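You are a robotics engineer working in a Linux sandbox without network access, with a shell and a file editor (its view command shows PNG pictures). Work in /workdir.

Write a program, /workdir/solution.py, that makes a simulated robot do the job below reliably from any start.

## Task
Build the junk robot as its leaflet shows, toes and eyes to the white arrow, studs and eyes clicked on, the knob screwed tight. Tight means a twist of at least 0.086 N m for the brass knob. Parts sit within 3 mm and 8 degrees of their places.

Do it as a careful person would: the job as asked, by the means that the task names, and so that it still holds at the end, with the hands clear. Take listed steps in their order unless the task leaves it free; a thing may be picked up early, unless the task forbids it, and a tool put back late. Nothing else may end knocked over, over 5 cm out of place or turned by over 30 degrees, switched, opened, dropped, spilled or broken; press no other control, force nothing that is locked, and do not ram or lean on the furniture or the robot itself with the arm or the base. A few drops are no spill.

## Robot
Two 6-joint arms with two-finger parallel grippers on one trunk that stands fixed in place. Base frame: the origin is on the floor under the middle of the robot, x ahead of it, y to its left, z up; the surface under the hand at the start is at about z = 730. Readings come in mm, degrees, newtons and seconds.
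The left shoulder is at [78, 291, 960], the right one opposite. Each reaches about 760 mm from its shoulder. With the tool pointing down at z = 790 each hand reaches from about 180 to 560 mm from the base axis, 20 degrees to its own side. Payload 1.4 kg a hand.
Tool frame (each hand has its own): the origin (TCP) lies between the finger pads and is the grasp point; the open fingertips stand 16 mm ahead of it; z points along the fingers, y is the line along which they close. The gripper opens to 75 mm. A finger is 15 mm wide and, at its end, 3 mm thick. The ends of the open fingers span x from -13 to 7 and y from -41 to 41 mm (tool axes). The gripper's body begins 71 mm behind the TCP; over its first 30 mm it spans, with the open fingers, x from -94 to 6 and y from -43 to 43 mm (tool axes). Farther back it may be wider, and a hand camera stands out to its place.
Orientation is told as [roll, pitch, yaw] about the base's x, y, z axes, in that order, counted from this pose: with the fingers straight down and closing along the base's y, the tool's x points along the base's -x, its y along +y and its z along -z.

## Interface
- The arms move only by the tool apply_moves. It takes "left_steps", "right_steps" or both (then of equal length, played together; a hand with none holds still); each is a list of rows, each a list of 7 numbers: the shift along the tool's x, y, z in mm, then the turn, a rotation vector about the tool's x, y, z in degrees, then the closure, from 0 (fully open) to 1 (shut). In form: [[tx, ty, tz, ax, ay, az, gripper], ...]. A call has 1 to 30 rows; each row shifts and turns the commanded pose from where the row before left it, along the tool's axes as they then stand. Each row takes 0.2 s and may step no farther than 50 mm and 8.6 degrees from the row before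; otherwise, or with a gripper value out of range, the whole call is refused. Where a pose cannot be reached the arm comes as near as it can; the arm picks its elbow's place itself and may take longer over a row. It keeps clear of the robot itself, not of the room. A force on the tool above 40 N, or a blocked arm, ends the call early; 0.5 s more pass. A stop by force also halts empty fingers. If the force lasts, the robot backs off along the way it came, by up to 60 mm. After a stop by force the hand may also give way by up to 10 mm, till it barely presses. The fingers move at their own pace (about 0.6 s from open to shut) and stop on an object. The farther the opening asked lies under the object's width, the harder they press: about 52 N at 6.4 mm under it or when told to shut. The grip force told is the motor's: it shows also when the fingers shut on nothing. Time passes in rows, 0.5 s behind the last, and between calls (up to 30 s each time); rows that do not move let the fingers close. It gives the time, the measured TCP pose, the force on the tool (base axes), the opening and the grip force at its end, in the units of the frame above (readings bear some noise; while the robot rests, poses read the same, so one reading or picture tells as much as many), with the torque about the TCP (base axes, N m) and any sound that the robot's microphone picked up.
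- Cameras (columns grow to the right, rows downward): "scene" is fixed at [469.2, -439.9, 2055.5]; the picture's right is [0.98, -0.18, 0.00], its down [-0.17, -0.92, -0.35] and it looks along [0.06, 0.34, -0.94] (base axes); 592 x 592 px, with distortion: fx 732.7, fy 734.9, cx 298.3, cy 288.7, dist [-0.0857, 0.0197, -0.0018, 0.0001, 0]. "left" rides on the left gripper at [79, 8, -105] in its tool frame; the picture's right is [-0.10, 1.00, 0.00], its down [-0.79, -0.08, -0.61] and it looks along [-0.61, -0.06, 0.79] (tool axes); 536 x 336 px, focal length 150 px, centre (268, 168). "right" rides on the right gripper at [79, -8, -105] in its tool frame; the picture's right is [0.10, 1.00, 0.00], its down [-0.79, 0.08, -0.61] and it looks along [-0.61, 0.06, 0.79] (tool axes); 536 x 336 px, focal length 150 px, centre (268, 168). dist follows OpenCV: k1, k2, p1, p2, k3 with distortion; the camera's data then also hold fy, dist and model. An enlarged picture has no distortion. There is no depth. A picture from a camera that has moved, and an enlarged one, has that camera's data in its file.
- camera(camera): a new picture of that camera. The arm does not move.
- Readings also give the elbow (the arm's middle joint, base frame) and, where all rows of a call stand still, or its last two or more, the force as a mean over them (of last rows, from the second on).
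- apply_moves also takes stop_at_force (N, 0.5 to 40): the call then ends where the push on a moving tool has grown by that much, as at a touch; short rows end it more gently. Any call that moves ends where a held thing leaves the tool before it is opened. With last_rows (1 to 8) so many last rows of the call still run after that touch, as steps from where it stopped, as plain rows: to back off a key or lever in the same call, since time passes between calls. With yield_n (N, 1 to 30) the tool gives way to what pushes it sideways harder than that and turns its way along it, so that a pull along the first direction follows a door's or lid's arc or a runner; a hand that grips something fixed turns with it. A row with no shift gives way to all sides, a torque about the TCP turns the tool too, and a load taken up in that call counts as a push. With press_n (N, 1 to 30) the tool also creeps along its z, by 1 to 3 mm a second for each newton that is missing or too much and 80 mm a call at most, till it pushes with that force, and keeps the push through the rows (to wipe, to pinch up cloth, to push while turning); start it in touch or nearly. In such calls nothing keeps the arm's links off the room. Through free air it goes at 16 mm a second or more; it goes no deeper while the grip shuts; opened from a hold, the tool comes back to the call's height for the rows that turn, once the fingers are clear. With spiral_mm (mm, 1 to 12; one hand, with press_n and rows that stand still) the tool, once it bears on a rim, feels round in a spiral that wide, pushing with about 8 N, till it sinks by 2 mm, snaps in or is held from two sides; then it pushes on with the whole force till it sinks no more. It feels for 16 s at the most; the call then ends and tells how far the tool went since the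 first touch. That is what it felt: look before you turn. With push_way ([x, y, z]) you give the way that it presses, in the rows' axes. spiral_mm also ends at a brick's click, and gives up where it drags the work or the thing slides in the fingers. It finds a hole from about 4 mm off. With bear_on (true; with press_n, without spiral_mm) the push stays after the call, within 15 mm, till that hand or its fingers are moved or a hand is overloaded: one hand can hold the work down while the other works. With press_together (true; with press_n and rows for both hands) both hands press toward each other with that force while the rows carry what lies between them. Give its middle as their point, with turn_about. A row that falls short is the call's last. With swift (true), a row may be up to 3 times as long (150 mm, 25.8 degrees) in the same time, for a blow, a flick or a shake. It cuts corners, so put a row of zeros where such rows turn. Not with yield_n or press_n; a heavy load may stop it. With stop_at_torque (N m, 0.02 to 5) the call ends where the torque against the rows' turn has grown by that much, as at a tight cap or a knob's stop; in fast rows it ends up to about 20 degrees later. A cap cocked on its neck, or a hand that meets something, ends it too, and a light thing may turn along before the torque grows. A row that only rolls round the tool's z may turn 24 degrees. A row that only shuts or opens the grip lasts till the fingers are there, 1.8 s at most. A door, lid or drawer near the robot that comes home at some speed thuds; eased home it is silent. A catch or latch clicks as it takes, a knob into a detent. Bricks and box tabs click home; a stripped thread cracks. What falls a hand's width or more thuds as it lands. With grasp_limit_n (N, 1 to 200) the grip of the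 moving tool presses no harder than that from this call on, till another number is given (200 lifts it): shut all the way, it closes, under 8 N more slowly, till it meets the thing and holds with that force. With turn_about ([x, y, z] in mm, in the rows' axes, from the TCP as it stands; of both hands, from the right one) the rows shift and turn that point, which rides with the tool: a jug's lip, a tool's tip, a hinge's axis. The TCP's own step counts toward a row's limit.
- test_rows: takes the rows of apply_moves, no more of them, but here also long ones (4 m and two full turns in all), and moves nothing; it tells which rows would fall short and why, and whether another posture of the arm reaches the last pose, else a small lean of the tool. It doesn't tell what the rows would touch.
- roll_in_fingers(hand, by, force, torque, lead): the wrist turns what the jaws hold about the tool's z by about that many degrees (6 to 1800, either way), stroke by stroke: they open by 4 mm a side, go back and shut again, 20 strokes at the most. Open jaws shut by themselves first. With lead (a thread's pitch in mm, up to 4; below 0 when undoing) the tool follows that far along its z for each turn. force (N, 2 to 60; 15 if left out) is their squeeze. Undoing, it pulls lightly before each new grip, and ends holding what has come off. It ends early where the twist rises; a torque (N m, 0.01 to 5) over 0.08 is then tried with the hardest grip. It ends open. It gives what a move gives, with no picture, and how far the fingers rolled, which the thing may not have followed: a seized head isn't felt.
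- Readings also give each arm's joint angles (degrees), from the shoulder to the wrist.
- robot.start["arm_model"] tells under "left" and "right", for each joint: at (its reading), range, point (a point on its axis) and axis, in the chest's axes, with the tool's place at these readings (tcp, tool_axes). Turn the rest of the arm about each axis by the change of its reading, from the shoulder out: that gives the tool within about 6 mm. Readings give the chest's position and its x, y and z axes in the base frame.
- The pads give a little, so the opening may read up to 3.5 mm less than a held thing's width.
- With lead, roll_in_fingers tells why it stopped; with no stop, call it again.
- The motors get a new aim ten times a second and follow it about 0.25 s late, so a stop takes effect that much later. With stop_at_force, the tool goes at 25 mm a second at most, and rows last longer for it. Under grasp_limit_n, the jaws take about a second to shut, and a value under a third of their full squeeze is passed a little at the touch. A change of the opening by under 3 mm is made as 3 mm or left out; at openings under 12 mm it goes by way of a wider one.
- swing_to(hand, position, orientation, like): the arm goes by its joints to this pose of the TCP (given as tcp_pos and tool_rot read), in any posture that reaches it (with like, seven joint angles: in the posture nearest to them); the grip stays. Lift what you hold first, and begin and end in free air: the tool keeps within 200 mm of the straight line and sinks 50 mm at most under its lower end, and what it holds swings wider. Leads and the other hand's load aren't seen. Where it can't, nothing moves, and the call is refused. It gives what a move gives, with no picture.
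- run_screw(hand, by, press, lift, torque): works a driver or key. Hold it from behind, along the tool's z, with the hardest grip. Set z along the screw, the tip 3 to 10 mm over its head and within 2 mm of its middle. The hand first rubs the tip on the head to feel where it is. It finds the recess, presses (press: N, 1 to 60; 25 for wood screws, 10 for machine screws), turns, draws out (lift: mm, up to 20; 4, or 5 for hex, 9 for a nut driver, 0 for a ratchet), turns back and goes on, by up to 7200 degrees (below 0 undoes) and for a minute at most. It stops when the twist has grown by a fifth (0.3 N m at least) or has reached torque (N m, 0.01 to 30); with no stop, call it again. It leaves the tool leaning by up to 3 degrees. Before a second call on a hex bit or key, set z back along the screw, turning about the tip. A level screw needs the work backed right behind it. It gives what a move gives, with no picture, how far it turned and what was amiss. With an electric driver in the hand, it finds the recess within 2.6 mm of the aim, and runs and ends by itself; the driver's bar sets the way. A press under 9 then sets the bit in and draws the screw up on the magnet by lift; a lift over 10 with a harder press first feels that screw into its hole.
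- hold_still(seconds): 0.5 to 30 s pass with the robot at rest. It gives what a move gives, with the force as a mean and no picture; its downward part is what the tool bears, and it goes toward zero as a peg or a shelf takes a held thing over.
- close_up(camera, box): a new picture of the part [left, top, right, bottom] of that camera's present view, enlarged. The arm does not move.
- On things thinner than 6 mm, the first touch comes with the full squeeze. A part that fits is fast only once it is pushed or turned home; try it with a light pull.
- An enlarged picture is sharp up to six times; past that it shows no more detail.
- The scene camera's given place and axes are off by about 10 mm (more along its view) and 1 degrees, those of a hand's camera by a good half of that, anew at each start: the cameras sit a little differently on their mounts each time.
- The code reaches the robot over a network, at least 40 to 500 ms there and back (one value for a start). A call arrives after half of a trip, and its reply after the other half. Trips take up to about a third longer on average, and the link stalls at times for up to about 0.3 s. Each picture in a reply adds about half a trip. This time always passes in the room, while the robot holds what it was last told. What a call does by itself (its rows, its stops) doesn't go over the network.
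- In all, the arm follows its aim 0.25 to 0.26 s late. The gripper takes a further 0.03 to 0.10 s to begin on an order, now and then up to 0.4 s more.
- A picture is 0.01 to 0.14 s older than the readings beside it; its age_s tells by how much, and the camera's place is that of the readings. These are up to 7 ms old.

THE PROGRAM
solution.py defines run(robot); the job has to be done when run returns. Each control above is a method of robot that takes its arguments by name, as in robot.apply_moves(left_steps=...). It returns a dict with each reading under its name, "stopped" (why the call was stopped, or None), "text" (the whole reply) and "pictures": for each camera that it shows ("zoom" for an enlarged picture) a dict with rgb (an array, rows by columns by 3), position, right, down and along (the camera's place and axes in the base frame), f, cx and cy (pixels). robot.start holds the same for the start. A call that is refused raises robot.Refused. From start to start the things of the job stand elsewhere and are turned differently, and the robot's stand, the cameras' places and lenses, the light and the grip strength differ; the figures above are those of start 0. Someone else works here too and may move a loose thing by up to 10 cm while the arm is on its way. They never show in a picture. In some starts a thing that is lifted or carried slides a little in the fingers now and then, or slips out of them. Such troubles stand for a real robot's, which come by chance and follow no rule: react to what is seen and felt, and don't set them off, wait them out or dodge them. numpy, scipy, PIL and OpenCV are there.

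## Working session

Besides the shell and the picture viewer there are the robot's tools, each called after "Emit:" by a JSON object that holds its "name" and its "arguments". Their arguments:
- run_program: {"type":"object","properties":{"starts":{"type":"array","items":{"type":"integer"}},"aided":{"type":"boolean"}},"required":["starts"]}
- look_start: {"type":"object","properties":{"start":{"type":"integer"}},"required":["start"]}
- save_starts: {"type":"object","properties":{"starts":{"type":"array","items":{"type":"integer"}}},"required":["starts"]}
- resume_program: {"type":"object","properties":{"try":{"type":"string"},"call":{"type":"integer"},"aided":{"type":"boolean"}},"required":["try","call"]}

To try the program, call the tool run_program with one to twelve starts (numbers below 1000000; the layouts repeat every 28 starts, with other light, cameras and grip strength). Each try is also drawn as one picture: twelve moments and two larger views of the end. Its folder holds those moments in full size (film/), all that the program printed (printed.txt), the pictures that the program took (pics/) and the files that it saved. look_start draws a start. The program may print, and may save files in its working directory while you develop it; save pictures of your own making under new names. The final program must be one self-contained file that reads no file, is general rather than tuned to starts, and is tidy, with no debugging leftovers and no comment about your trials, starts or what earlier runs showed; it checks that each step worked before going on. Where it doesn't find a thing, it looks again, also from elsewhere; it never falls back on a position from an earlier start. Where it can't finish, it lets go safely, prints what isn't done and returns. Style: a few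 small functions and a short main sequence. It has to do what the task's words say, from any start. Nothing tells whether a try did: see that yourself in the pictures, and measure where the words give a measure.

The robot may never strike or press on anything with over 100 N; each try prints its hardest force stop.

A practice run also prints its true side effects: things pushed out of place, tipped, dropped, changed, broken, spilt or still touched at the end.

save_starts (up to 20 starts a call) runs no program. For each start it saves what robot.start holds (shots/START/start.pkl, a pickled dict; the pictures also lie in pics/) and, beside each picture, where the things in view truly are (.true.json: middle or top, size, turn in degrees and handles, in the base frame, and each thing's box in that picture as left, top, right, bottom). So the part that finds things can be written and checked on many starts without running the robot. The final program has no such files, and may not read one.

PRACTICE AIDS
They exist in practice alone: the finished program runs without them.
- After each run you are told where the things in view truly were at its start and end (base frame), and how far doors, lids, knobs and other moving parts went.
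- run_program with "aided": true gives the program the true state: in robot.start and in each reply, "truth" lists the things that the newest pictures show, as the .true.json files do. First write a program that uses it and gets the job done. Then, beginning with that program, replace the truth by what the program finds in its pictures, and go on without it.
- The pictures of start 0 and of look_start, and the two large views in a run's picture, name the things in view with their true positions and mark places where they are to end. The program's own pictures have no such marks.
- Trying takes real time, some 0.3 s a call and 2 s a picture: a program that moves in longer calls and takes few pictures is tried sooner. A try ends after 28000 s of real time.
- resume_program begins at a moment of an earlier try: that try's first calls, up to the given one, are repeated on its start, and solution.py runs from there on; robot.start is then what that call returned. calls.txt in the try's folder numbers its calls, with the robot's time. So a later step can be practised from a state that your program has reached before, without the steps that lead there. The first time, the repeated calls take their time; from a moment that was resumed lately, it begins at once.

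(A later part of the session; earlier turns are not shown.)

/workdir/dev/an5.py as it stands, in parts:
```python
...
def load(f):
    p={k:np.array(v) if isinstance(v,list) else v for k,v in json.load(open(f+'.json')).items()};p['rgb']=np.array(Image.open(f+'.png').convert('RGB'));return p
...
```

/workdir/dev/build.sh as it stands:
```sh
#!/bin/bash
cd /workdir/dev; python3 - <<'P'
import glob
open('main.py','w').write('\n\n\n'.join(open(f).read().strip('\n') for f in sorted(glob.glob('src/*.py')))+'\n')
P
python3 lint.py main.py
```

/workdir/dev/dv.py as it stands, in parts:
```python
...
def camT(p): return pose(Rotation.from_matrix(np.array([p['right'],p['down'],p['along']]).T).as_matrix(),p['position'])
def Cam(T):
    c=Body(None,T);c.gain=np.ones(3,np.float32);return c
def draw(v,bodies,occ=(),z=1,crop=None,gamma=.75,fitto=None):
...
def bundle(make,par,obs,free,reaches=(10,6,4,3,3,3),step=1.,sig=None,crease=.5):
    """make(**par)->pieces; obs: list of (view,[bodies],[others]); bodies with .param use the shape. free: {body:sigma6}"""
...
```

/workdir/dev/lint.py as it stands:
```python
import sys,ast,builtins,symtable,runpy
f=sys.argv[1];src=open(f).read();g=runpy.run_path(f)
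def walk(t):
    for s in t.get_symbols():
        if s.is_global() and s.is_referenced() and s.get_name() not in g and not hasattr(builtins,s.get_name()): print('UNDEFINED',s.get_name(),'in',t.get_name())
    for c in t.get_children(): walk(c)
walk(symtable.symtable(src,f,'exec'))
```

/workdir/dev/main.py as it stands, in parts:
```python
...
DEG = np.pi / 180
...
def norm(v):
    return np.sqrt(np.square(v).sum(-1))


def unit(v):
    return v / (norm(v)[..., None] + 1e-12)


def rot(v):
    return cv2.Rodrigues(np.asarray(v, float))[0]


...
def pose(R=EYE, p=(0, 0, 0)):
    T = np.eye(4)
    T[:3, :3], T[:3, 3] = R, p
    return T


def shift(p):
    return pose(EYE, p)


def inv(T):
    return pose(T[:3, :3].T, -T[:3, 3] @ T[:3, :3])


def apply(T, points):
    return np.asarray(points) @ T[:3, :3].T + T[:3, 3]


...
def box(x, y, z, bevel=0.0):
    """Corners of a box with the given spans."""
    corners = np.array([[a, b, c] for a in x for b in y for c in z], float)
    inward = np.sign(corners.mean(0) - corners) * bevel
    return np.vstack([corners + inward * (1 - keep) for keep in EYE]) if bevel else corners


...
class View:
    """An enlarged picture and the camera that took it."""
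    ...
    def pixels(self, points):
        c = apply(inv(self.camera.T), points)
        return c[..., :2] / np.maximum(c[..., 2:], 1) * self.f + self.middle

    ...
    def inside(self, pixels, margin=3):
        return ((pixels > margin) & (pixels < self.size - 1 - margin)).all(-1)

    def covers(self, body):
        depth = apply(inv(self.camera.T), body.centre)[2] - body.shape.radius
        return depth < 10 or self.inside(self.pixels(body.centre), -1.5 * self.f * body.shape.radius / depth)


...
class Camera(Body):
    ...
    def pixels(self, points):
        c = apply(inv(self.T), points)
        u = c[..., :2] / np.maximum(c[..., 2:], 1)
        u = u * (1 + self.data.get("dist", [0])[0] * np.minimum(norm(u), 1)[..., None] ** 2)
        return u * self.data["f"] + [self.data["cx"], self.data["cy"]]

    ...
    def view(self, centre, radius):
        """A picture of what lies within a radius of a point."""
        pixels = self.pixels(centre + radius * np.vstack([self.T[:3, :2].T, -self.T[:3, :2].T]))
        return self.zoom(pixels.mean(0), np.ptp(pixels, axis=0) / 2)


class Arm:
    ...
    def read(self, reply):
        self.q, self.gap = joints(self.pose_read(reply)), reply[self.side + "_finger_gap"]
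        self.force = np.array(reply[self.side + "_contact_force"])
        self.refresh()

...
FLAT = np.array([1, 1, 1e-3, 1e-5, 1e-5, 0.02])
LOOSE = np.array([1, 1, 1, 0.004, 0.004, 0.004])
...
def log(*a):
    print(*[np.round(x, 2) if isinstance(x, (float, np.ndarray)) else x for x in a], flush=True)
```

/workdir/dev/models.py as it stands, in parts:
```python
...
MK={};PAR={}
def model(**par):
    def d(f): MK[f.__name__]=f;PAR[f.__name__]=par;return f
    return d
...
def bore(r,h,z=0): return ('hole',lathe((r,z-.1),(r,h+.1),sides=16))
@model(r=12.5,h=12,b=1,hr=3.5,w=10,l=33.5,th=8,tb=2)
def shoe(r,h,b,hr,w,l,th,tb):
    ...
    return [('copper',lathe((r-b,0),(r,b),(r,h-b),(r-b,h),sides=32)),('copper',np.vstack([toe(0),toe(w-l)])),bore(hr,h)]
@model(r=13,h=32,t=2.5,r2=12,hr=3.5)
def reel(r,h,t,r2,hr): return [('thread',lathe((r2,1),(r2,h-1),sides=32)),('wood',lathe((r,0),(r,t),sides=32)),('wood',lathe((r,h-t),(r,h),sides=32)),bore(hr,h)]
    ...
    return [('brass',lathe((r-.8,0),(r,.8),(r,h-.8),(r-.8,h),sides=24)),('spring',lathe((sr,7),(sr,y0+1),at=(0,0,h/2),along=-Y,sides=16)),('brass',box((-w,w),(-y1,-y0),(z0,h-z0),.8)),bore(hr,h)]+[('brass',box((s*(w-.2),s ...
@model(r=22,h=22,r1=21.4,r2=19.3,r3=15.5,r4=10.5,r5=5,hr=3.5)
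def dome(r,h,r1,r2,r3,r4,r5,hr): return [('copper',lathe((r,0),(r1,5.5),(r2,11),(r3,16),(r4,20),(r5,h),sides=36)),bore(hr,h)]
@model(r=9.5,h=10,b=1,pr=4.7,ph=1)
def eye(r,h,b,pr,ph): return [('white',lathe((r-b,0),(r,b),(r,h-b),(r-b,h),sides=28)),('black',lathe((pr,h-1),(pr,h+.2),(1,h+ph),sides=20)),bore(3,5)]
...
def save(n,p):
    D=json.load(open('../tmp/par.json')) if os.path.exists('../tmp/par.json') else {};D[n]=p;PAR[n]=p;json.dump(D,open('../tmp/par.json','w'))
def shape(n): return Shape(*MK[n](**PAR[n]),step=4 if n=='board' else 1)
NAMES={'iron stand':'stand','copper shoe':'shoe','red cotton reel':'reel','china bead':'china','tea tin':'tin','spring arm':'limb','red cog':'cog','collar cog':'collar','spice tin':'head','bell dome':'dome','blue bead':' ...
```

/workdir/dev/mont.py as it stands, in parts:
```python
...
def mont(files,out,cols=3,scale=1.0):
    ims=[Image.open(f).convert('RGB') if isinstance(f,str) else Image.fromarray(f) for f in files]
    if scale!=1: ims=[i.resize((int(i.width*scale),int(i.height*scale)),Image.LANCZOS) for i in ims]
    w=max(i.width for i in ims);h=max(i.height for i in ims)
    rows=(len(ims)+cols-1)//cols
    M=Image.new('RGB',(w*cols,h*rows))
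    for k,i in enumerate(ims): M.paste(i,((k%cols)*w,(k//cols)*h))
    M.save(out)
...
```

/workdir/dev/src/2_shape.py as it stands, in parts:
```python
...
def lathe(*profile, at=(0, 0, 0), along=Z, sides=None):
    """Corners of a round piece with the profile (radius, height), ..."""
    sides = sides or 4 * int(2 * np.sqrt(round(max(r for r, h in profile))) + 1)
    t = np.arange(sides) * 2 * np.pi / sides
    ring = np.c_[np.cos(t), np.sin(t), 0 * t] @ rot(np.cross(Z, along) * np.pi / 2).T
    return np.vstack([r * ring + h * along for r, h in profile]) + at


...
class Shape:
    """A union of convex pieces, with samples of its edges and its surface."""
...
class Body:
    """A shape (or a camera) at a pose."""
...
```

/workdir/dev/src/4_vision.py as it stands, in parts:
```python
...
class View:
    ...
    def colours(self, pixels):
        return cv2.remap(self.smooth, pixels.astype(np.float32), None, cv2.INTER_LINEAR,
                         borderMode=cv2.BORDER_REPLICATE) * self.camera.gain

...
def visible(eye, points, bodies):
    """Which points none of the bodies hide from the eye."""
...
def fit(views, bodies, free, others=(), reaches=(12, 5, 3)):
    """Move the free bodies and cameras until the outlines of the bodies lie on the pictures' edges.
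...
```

View /workdir/tmp/b.png

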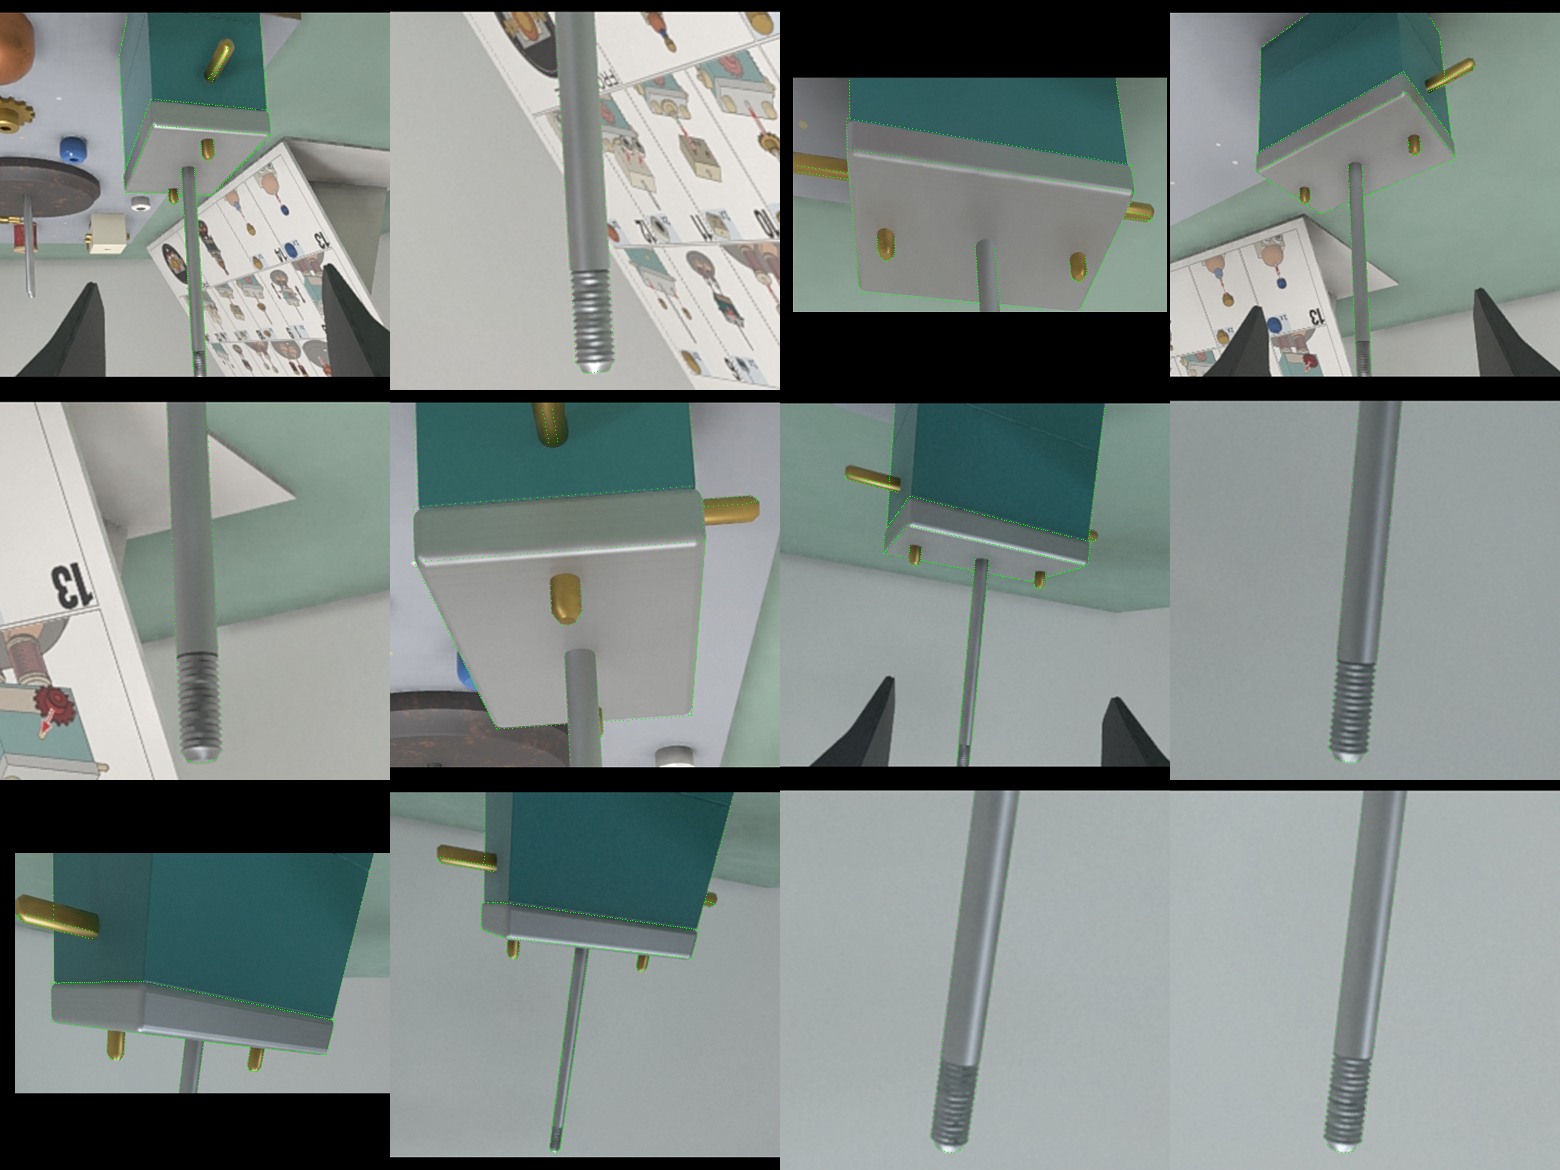

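```bash
cd /workdir/dev; python3 - <<'E'
import json
D=json.load(open('../tmp/par.json'));D['tin'].update(x=37,y=22,r=1,lx=37.8,ly=22.8,lz=60,h=70,sr=2.6,sz=48,fz=45,fy=38,sx=57);json.dump(D,open('../tmp/par.json','w'))
E
python3 sh_big.py tin | tail -1; python3 - <<'E'
import json
D=json.load(open('../tmp/par.json'));D['tin'].update(x=37,y=22,r=1,lx=37.8,ly=22.8,lz=60,h=70);json.dump(D,open('../tmp/par.json','w'))
E
python3 sh_all.py tin shoe reel china blue stud cog collar limb dome
```

```text
x=36.76(0.04) y=22.08(0.04) r=0.96(0.16) lx=37.91(0.06) ly=22.90(0.07) lz=60.05(0.17) h=68.08(0.17) rr=3.04(0.02) rh=164.70(0.31) sx=57.08(0.08) sz=48.88(0.13) sr=2.40(0.03) fy=36.81(0.20) fz=42.30(0.21) tx=29.04(0.05) tz=76.85(0.18) tr=2.49(0.04) score 0.67
x=36.84(0.04) y=21.98(0.03) r=1.04(0.05) lx=37.88(0.04) ly=22.88(0.03) lz=60.14(0.08) h=69.79(0.08) rr=2.99(0.01) rh=164.58(0.13) sx=56.95(0.07) sz=49.02(0.08) sr=2.44(0.01) fy=36.98(0.12) fz=41.93(0.11) tx=29.01(0.04) tz=77.02(0.09) tr=2.44(0.02) score 0.67
r=11.91(0.03) h=12.44(0.06) b=0.71(0.06) hr=3.30(0.03) w=10.00(0.07) l=33.17(0.09) th=10.47(0.10) tb=1.97(0.10) score 0.65
r=12.87(0.02) h=31.88(0.05) t=2.50(0.02) r2=12.30(0.02) hr=3.33(0.05) score 0.68
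r=10.89(0.05) h=13.93(0.08) r0=8.03(0.08) r1=10.50(0.07) z1=2.00(0.09) z2=4.85(0.43) hr=3.31(0.05) score 0.74
r=9.38(0.05) h=13.84(0.09) r0=7.01(0.08) r1=8.62(0.09) z1=1.59(0.15) z2=4.45(0.27) hr=3.30(0.04) score 0.72
r=7.41(0.04) h=12.00(0.50) z1=7.85(0.24) r2=6.46(0.15) z2=9.90(0.15) r3=3.78(0.39) z3=11.51(0.20) score 0.78
r=16.01(0.03) root=13.20(0.04) t=2.95(0.04) w0=1.81(0.05) w1=1.03(0.03) hub=7.97(0.04) h=11.93(0.05) hr=2.80(0.05) score 0.59
r=16.88(0.04) root=14.12(0.04) t=2.95(0.03) w0=1.96(0.05) w1=1.09(0.03) hub=7.97(0.04) h=11.84(0.05) hr=3.28(0.04) score 0.59
r=8.67(0.04) h=11.91(0.07) hr=2.74(0.07) sr=5.09(0.03) y0=55.25(0.12) y1=64.03(0.11) y2=75.96(0.13) w=8.18(0.07) fw=2.76(0.12) z0=0.10(0.08) fz=1.75(0.08) score 0.59
r=21.89(0.04) h=21.83(0.05) r1=21.92(0.05) r2=21.42(0.05) r3=15.50(0.50) r4=13.66(0.09) r5=5.00(0.50) hr=3.25(0.05) score 0.70
```

View /workdir/tmp/a.png

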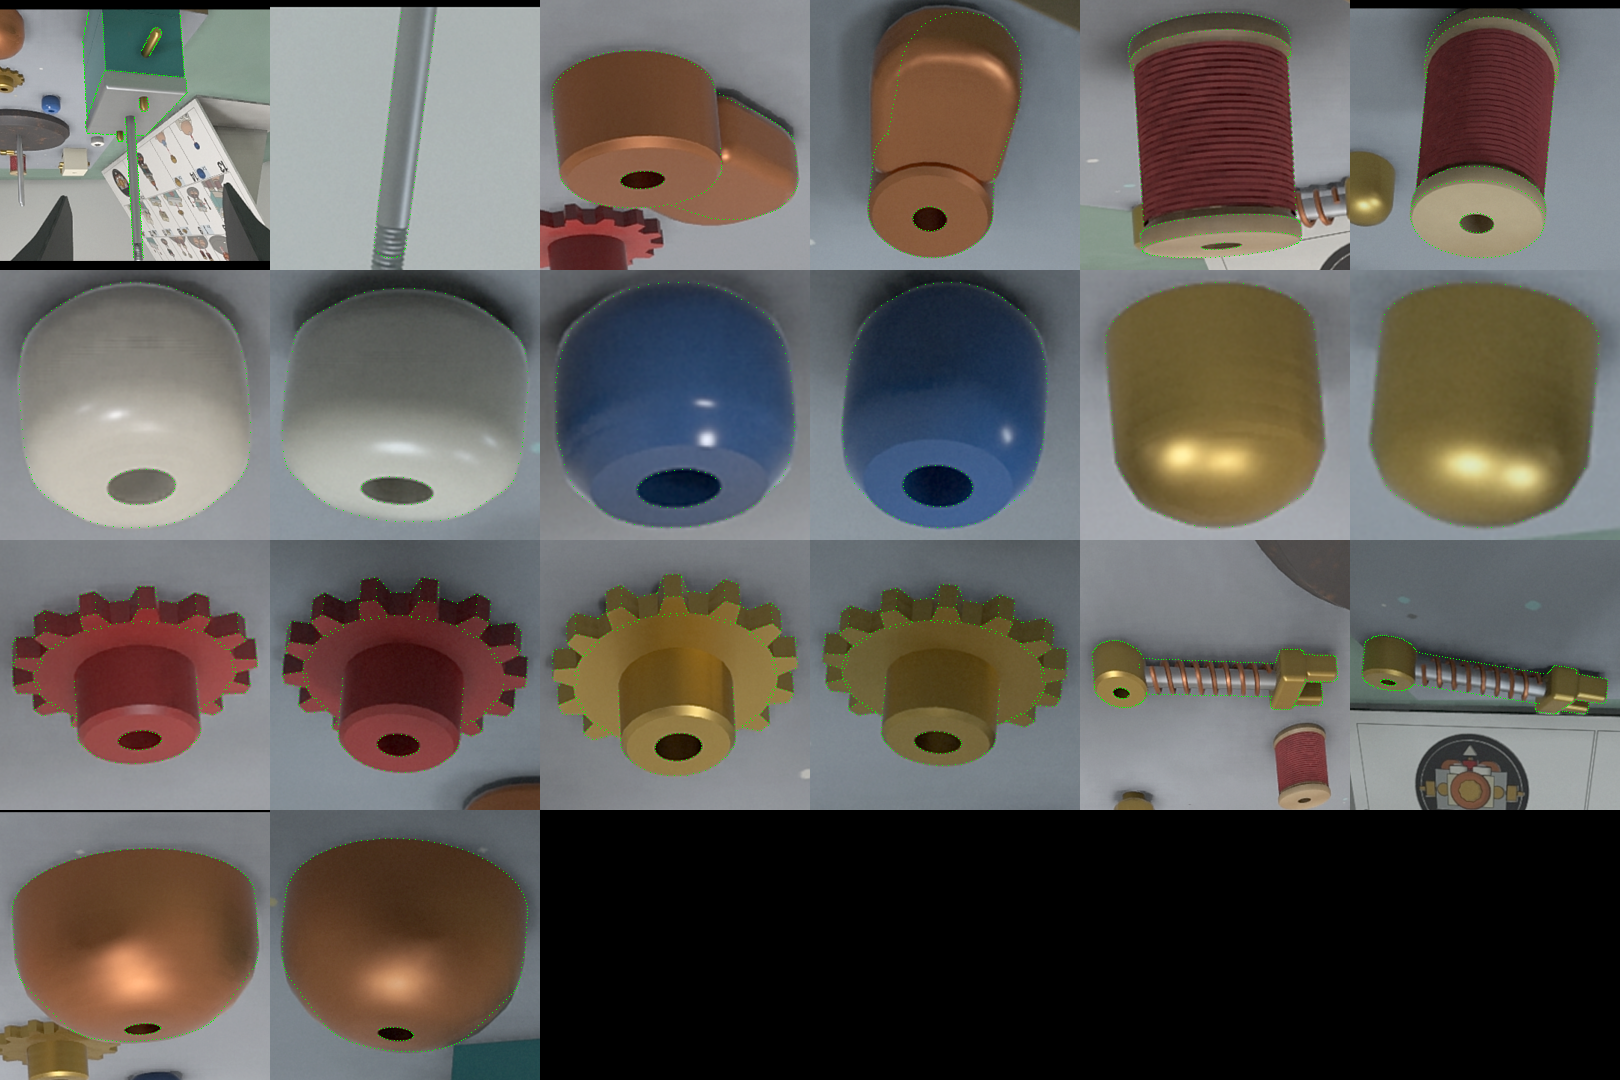

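```bash
cd /workdir/dev; cat > an10.py <<'E'
from models import *
def ortho(v,T,xr,yr,s,z,step=5):
    Xg,Yg=np.meshgrid(np.arange(*xr,1/s),np.arange(yr[1],yr[0],-1/s));uv=v.pixels(apply(T,np.dstack([Xg,Yg,0*Xg+z])))
    if not v.inside(uv).all(): return None
    O=cv2.remap(v.rgb,uv.astype(np.float32),None,cv2.INTER_CUBIC);Q=O.copy();Q[::s*step]=255;Q[:,::s*step]=255
    return (O*.8+Q*.2).astype(np.uint8)
if __name__=='__main__':
    SH={n:shape(n) for n in('board',)};ims=[]
    for k in (0,7):
        L=pickle.load(open(f'../runs/006_start{k}/log.pkl','rb'));tr=L['start']['truth'];h=[t for t in tr if t['name']=='spice tin'][0];R=rot(Z*h['yaw']*DEG)
        B=Body(SH['board'],pose(R,h['centre']-R@[112,111.5,18]));cam=Cam(camT(L['scene']));V=[View(p,cam) for p,T in L['tiles']]
        fit(V,[B],{cam:[7,7,15,.015,.015,.015]},reaches=(150,40,10,3))
        for t in tr:
            if t['name']=='copper shoe':
                print(t['size'],t['yaw'],t['tilt'])
                ims+=[o for v in V if (o:=ortho(v,pose(rot(Z*t['yaw']*DEG),t['centre']),(-20,20),(-25,25),7,3)) is not None][:1]
    a=np.array(Image.open('../runs/001_start0/pics/007_zoom.png').convert('RGB'));ims.append(cv2.resize(a[280:510,15:255],(350,350),interpolation=cv2.INTER_CUBIC))
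    a=np.array(Image.open('../runs/001_start0/pics/002_zoom.png').convert('RGB'));ims.append(cv2.resize(a[320:580,330:590],(350,350),interpolation=cv2.INTER_CUBIC))
    L=pickle.load(open('../runs/011_start0/log.pkl','rb'))
    P=[P for i,q,P in L['looks'] if L['parts'][i][0]=='limb'][-1];ims.append(P[1]['rgb']);ims.append(P[0]['rgb'])
    mont(ims,'../tmp/a.png',3)
E
python3 an10.py
```

```text
[25.0, 46.0, 12.0] 114.0 0
[25.0, 46.0, 12.0] -26.0 0
[25.0, 46.0, 12.0] -100.0 30
[25.0, 46.0, 12.0] 138.0 0
```

View /workdir/tmp/a.png

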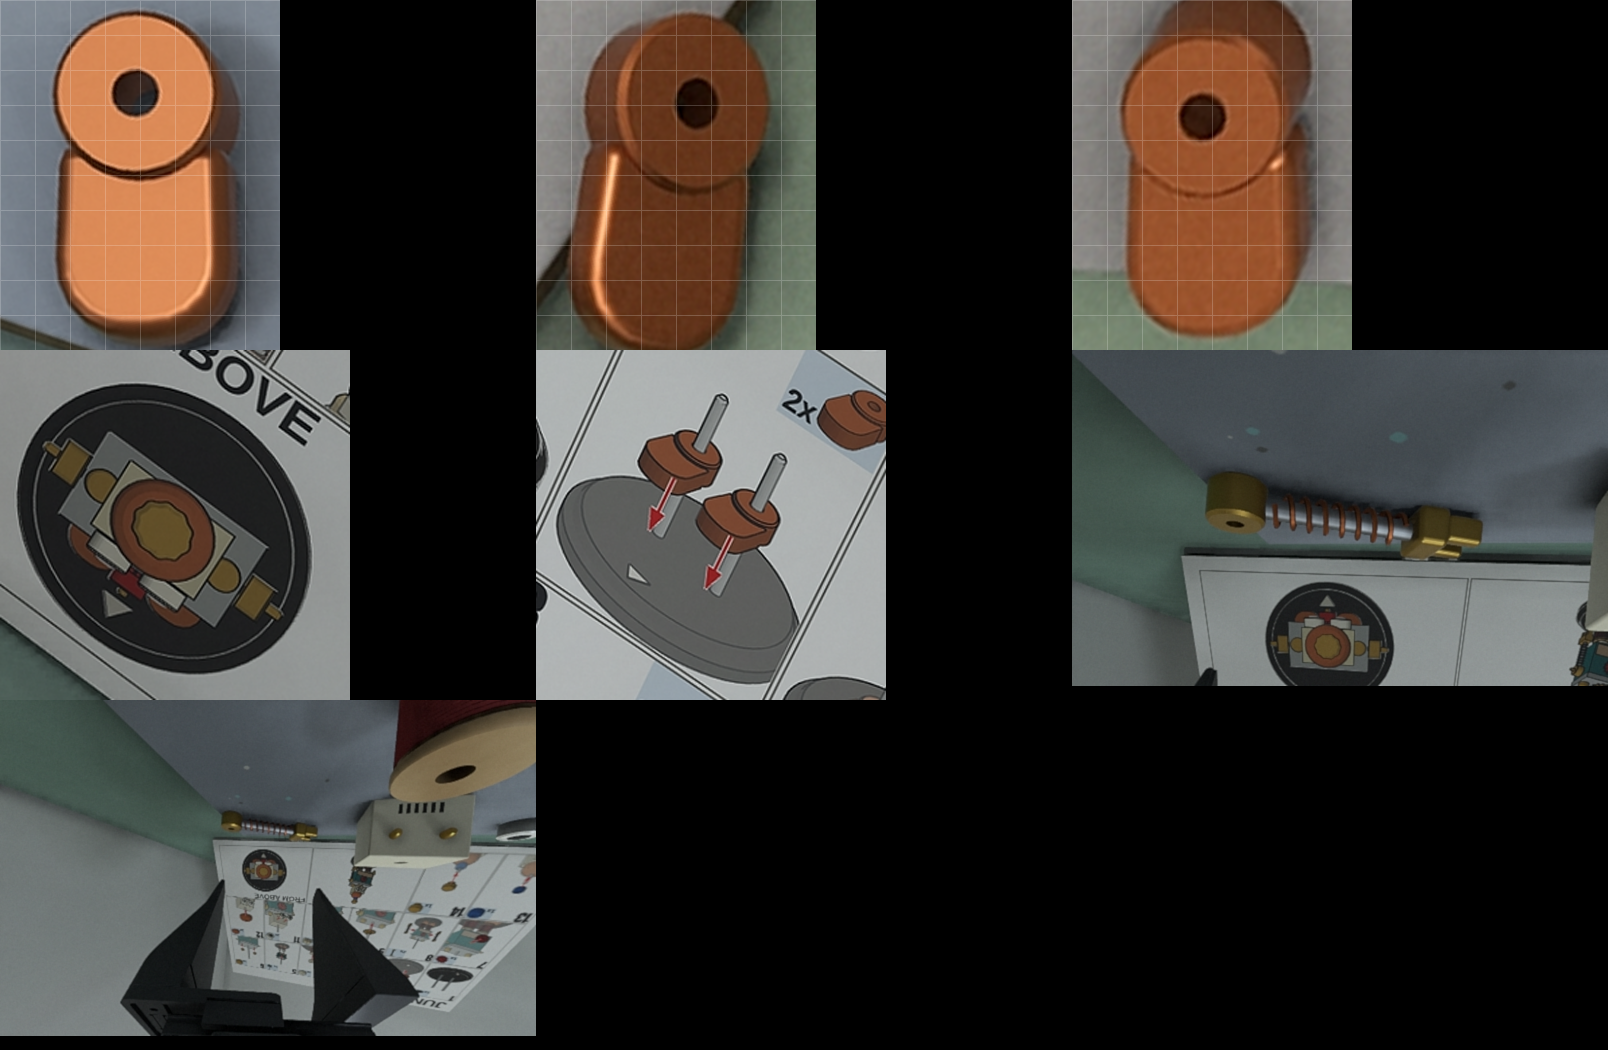

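```bash
cd /workdir/dev; python3 - <<'E'
import json
s=open('models.py').read()
a=s.index("@model(r=12.5,h=12,b=1");b=s.index("@model(r=13,h=32")
s=s[:a]+'''@model(r=12,h=12,b=.8,hr=3.3,w=12.5,w0=12,l=34,th=10,tb=1.5,cr=10,y0=7,bb=1)
def shoe(r,h,b,hr,w,w0,l,th,tb,cr,y0,bb):
    toe=[lathe((cr-bb,0),(cr,bb),(cr,th-tb),(cr-tb,th),at=(s*(w-cr),cr-l,0),sides=24) for s in(1,-1)]
    return [('copper',lathe((r-.4,0),(r,.4),(r,h-b),(r-b,h),sides=32)),('copper',np.vstack(toe+[box((-w0,w0),(-15,-y0),(0,th),tb)])),bore(hr,h)]
'''+s[b:]
a=s.index("@model(r=22,h=22");b=s.index("@model(r=9.5,h=10")
s=s[:a]+'''@model(r=22,h=22,z1=10,r2=19,z2=16,r3=13,z3=20.3,r5=5,hr=3.3)
def dome(r,h,z1,r2,z2,r3,z3,r5,hr): return [('copper',lathe((r,0),(r,z1),(r2,z2),(r3,z3),(r5,h),sides=36)),bore(hr,h)]
'''+s[b:]
open('models.py','w').write(s)
D=json.load(open('../tmp/par.json'));D.pop('shoe');D.pop('dome');json.dump(D,open('../tmp/par.json','w'))
E
python3 sh_all.py shoe dome; cp ../tmp/a.png ../tmp/b.png
cat > sh_x.py <<'E'
from models import *
SH={n:shape(n) for n in MK};L=pickle.load(open('../runs/009_start4/log.pkl','rb'));L6=pickle.load(open('../runs/006_start4/log.pkl','rb'))
h=[t for t in L['start']['truth'] if t['name']=='spice tin'][0];R=rot(Z*h['yaw']*DEG)
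B=Body(SH['board'],pose(R,h['centre']-R@[112,111.5,18]));cam=Cam(camT(L6['scene']));SV=[View(p,cam) for p,T in L6['tiles']]
fit(SV,[B],{cam:[7,7,15,.015,.015,.015]},reaches=(150,40,10,3))
c=np.array(h['centre'])-[589,77,18]+[440,70,0]
P={'head':pose(R,np.array(h['centre'])-[0,0,18])}
for n,(u,v) in zip(('knob','eye','e2'),[(694,122),(791,450),(260,574)]): P[n]=shift(c+rot(-Z*np.pi/4)@[u/1.5-280,200-v/1.5,0])
ims=[]
for n in('head','knob','eye'):
    b=Body(SH[n],P[n]);b.param=1;print(n,fit(SV,[b],{b:FLAT*[8,8,1,1,1,1]},reaches=(60,12,4,3)))
    obs=[(v,[b],[]) for v in SV if v.covers(b)];free={b:FLAT};show=[o for o in obs if o[0].inside(o[0].pixels(b.centre),20)][:1]
    for m,s,r,C,p in L['parts']:
        cm=Cam(C);v=View(p,cm)
        if v.inside(v.pixels(b.centre),30) and norm(C[:3,3]-b.centre)<200:
            sc=fit([v],[b],{cm:LOOSE*3},reaches=(70,20,8,3));print(m,sc,end=' ')
            if sc>.3: obs.append((v,[b],[]));free[cm]=LOOSE*2;show.append(obs[-1])
    save(n,bundle(MK[n],PAR[n],obs,free,reaches=(12,10,8,6,4,3,3,3),sig={k:.7 for k in PAR[n]})[0])
    ims+=[draw(v,B,O,crop=270,fitto=1.1) for v,B,O in show[:4]]
a=np.array(Image.open('../tmp/b.png'));ims+=[a[:270,270*k:270*k+270] for k in(0,5)]+[a[270:,:270]]
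mont(ims,'../tmp/a.png',6)
E
python3 sh_x.py
```

```text
r=11.94(0.02) h=12.28(0.04) b=0.90(0.06) hr=3.30(0.03) w=12.26(0.04) w0=11.43(0.08) l=33.32(0.10) th=9.99(0.09) tb=1.44(0.12) cr=10.54(0.17) y0=6.89(0.19) bb=2.06(0.11) score 0.71
r=21.90(0.04) h=21.98(0.05) z1=9.91(0.14) r2=18.70(0.13) z2=16.24(0.14) r3=12.92(0.16) z3=20.56(0.09) r5=5.00(0.50) hr=3.25(0.05) score 0.72Traceback (most recent call last):
  File "/workdir/dev/sh_x.py", line 2, in <module>
    SH={n:shape(n) for n in MK};L=pickle.load(open('../runs/009_start4/log.pkl','rb'));L6=pickle.load(open('../runs/006_start4/log.pkl','rb'))
                                              ~~~~^^^^^^^^^^^^^^^^^^^^^^^^^^^^^^^^^^^
FileNotFoundError: [Errno 2] No such file or directory: '../runs/009_start4/log.pkl'
```

View /workdir/tmp/a.png

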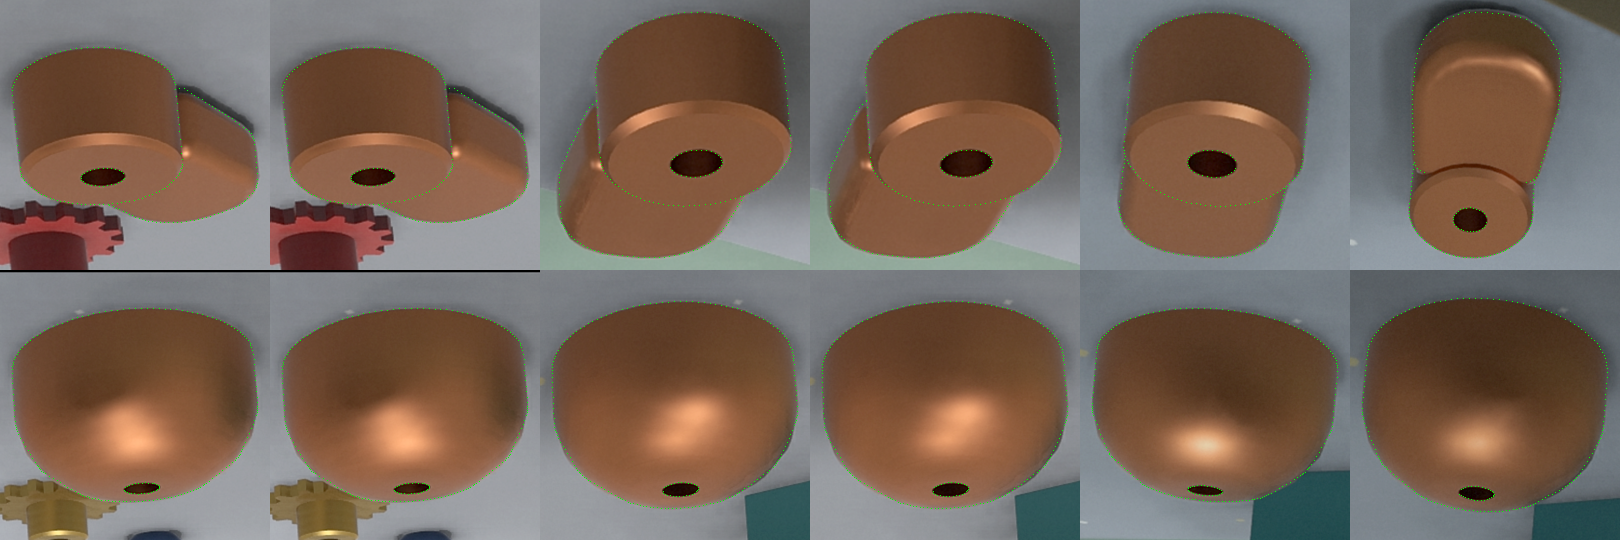

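```bash
cd /workdir/dev; cat >> src/4_vision.py <<'E'


def surface(view, body, others, most=300):
    """Colours seen on a body's visible surface, and the piece of each."""
    eye, rows = view.camera.T[:3, 3], body.shape.skin
    rows = rows[(unit(apply(inv(body.T), eye) - rows[:, :3]) * rows[:, 3:6]).sum(1) > 0.25]
    rows = rows[view.inside(view.pixels(apply(body.T, rows[:, :3])))][:most]
    rows = rows[visible(eye, apply(body.T, rows[:, :3]), {body, *others})]
    if not len(rows):
        return np.zeros((0, 3)), np.zeros(0, int)
    return view.colours(view.pixels(apply(body.T, rows[None, :, :3])))[0], rows[:, -1].astype(int)
E
./build.sh >/dev/null; cat > col.py <<'E'
from models import *; from plot import plot
SH={n:shape(n) for n in MK};D=pickle.load(open('../tmp/cal.pkl','rb'));C={}
for k in (0,1,4,7,9,12):
    L=pickle.load(open(f'../runs/006_start{k}/log.pkl','rb'));O=[]
    for t in L['start']['truth']:
        n=NAMES[t['name']];R=rot(Z*t['yaw']*DEG);b=Body(SH[n],pose(R,t['centre']-R@(SH[n].centre*([1,0,1] if n=='head' else 1))));b.name=n
        if t['tilt']<2: O.append(b)
    board=Body(SH['board'],[b for b in O if b.name=='head'][0].T@shift([-112,-111.5,0]))
    cam=Cam(camT(L['scene']));V=[View(p,cam) for p,T in L['tiles']];G={'scene':V,'left':[],'right':[]}
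    fit(V,[board],{cam:[7,7,15,.015,.015,.015]},reaches=(150,40,10,3))
    O=[b for b in O if fit(V,[b],{b:FLAT*3},O,reaches=(20,6,3))>.5]
    for (s,a,r,z),c in list(zip(L['hand'],D[k]))[::3]:
        if c[5][0]>.5: hc=Cam(c[4]);v=View(z,hc);fit([v],O+[board],{hc:LOOSE},reaches=(5,3));G[s].append(v)
    tb=Body(Shape(('table',box((-250,250),(-185,-172),(-13,-12))),step=4),board.T)
    for s,V in G.items():
        m=np.median(np.vstack([surface(v,board,O)[0] for v in V]),0);print(k,s,m,end=' | ')
        for v in V:
            v.camera.gain=128/m
            for b in O+[board,tb]:
                if not v.covers(b): continue
                c,p=surface(v,b,O,100)
                for j in set(p): C.setdefault(b.shape.pieces[j].colour+('_c' if getattr(b,'name','')=='china' else ''),[]).append(c[p==j])
    print()
C={k:np.vstack(v) for k,v in C.items()};pickle.dump(C,open('../tmp/col.pkl','wb'))
for k,c in C.items():
    l=np.log(c+12);f=np.c_[l[:,0]-l[:,1],l[:,2]-l[:,1],l.mean(1)-np.log(140)]
    print(k.ljust(8),len(c),np.median(c,0).round(),*np.percentile(f,[8,50,92],axis=0).T)
E
python3 col.py
```

```text
Traceback (most recent call last):
  File "/workdir/dev/col.py", line 8, in <module>
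    board=Body(SH['board'],[b for b in O if b.name=='head'][0].T@shift([-112,-111.5,0]))
                           ~~~~~~~~~~~~~~~~~~~~~~~~~~~~~~~~^^^
IndexError: list index out of range
```

```bash
cd /workdir/dev; python3 -c "
import pickle
L=pickle.load(open('../runs/006_start0/log.pkl','rb'))
print([t for t in L['start']['truth'] if t['tilt']>1])"; sed -i "s/if t\['tilt'\]<2:/if t['tilt']<2 or n=='head':/" col.py; python3 col.py
```

```text
[{'name': 'china bead', 'centre': [343.0, -118.0, 737.0], 'size': [22.0, 22.0, 14.0], 'yaw': -143.0, 'tilt': 180, 'foot_top_z': [730.0, 744.0]}, {'name': 'spice tin', 'centre': [660.0, 7.0, 760.0], 'size': [50.0, 36.0, 43.0], 'yaw': -45.0, 'tilt': 90, 'foot_top_z': [742.0, 778.0]}]
0 scene [122.1  130.97 140.61] | 0 left [137.08 140.85 147.24] | 0 right [102.12 111.68 119.76] | 
1 scene [127.83 127.56 122.4 ] | 1 left [130.39 130.21 124.57] | 1 right [119.67 119.04 115.18] | 
4 scene [144.26 148.51 142.87] | 4 left [115.19 114.38 107.67] | 4 right [136.45 140.39 136.33] | 
7 scene [138.66 136.59 133.77] | 7 left [136.   133.38 130.67] | 7 right [143.75 143.17 142.55] | 
9 scene [157.41 158.14 155.4 ] | 9 left [148.63 149.05 145.31] | 9 right [142.96 144.67 145.21] | 
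12 scene [119.23 126.87 133.98] | 12 left [111.83 116.02 118.77] | 12 right [122.65 131.88 136.32] | 
teal     2581 [37. 61. 58.] [-0.58 -0.4   0.08] [-0.18 -0.03 -0.01] [-1.04 -0.8  -0.48]
steel    1497 [98. 98. 93.] [-0.01  0.02  0.05] [-0.06 -0.04 -0.02] [-0.92 -0.27  0.39]
brass    13624 [111.  89.  49.] [0.05 0.2  0.25] [-0.73 -0.59 -0.15] [-0.83 -0.44  0.23]
copper   11595 [106.  62.  40.] [0.22 0.5  0.55] [-0.5  -0.44 -0.12] [-0.95 -0.61  0.06]
hole     1926 [56. 39. 30.] [-0.34  0.23  0.81] [-0.55 -0.3   0.45] [-1.62 -0.98 -0.34]
board    12786 [128. 128. 128.] [-0.01  0.    0.01] [-0.01  0.    0.01] [-0.23 -0.    0.08]
table    5498 [ 93. 106.  92.] [-0.13 -0.12  0.03] [-0.15 -0.13 -0.09] [-0.86 -0.25 -0.11]
blue     3851 [ 44.  69. 107.] [-0.5  -0.32 -0.01] [0.04 0.37 0.46] [-1.01 -0.55 -0.13]
iron     8755 [59. 54. 50.] [0.04 0.07 0.13] [-0.09 -0.05 -0.03] [-1.04 -0.74 -0.53]
white    78 [207. 200. 186.] [0.02 0.04 0.06] [-0.08 -0.07 -0.05] [0.32 0.4  0.47]
wood     5394 [163. 134.  96.] [0.1  0.18 0.23] [-0.33 -0.27 -0.11] [-0.68  0.    0.18]
red      6319 [122.  52.  49.] [0.03 0.72 1.09] [-0.08 -0.04 -0.01] [-1.19 -0.56 -0.2 ]
thread   4511 [85. 36. 33.] [0.28 0.78 0.85] [-0.21 -0.04 -0.  ] [-1.3  -0.86 -0.52]
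cream_c  11022 [169. 160. 143.] [0.02 0.05 0.06] [-0.12 -0.1  -0.04] [-0.68  0.19  0.41]
hole_c   571 [98. 92. 78.] [0.02 0.06 0.08] [-0.18 -0.12 -0.04] [-0.89 -0.33  0.17]
spring   2015 [86. 67. 58.] [0.03 0.14 0.35] [-0.31 -0.06 -0.01] [-0.98 -0.54 -0.04]
cream    5322 [131. 123. 104.] [0.03 0.05 0.07] [-0.17 -0.15 -0.1 ] [-0.46 -0.07  0.36]
```

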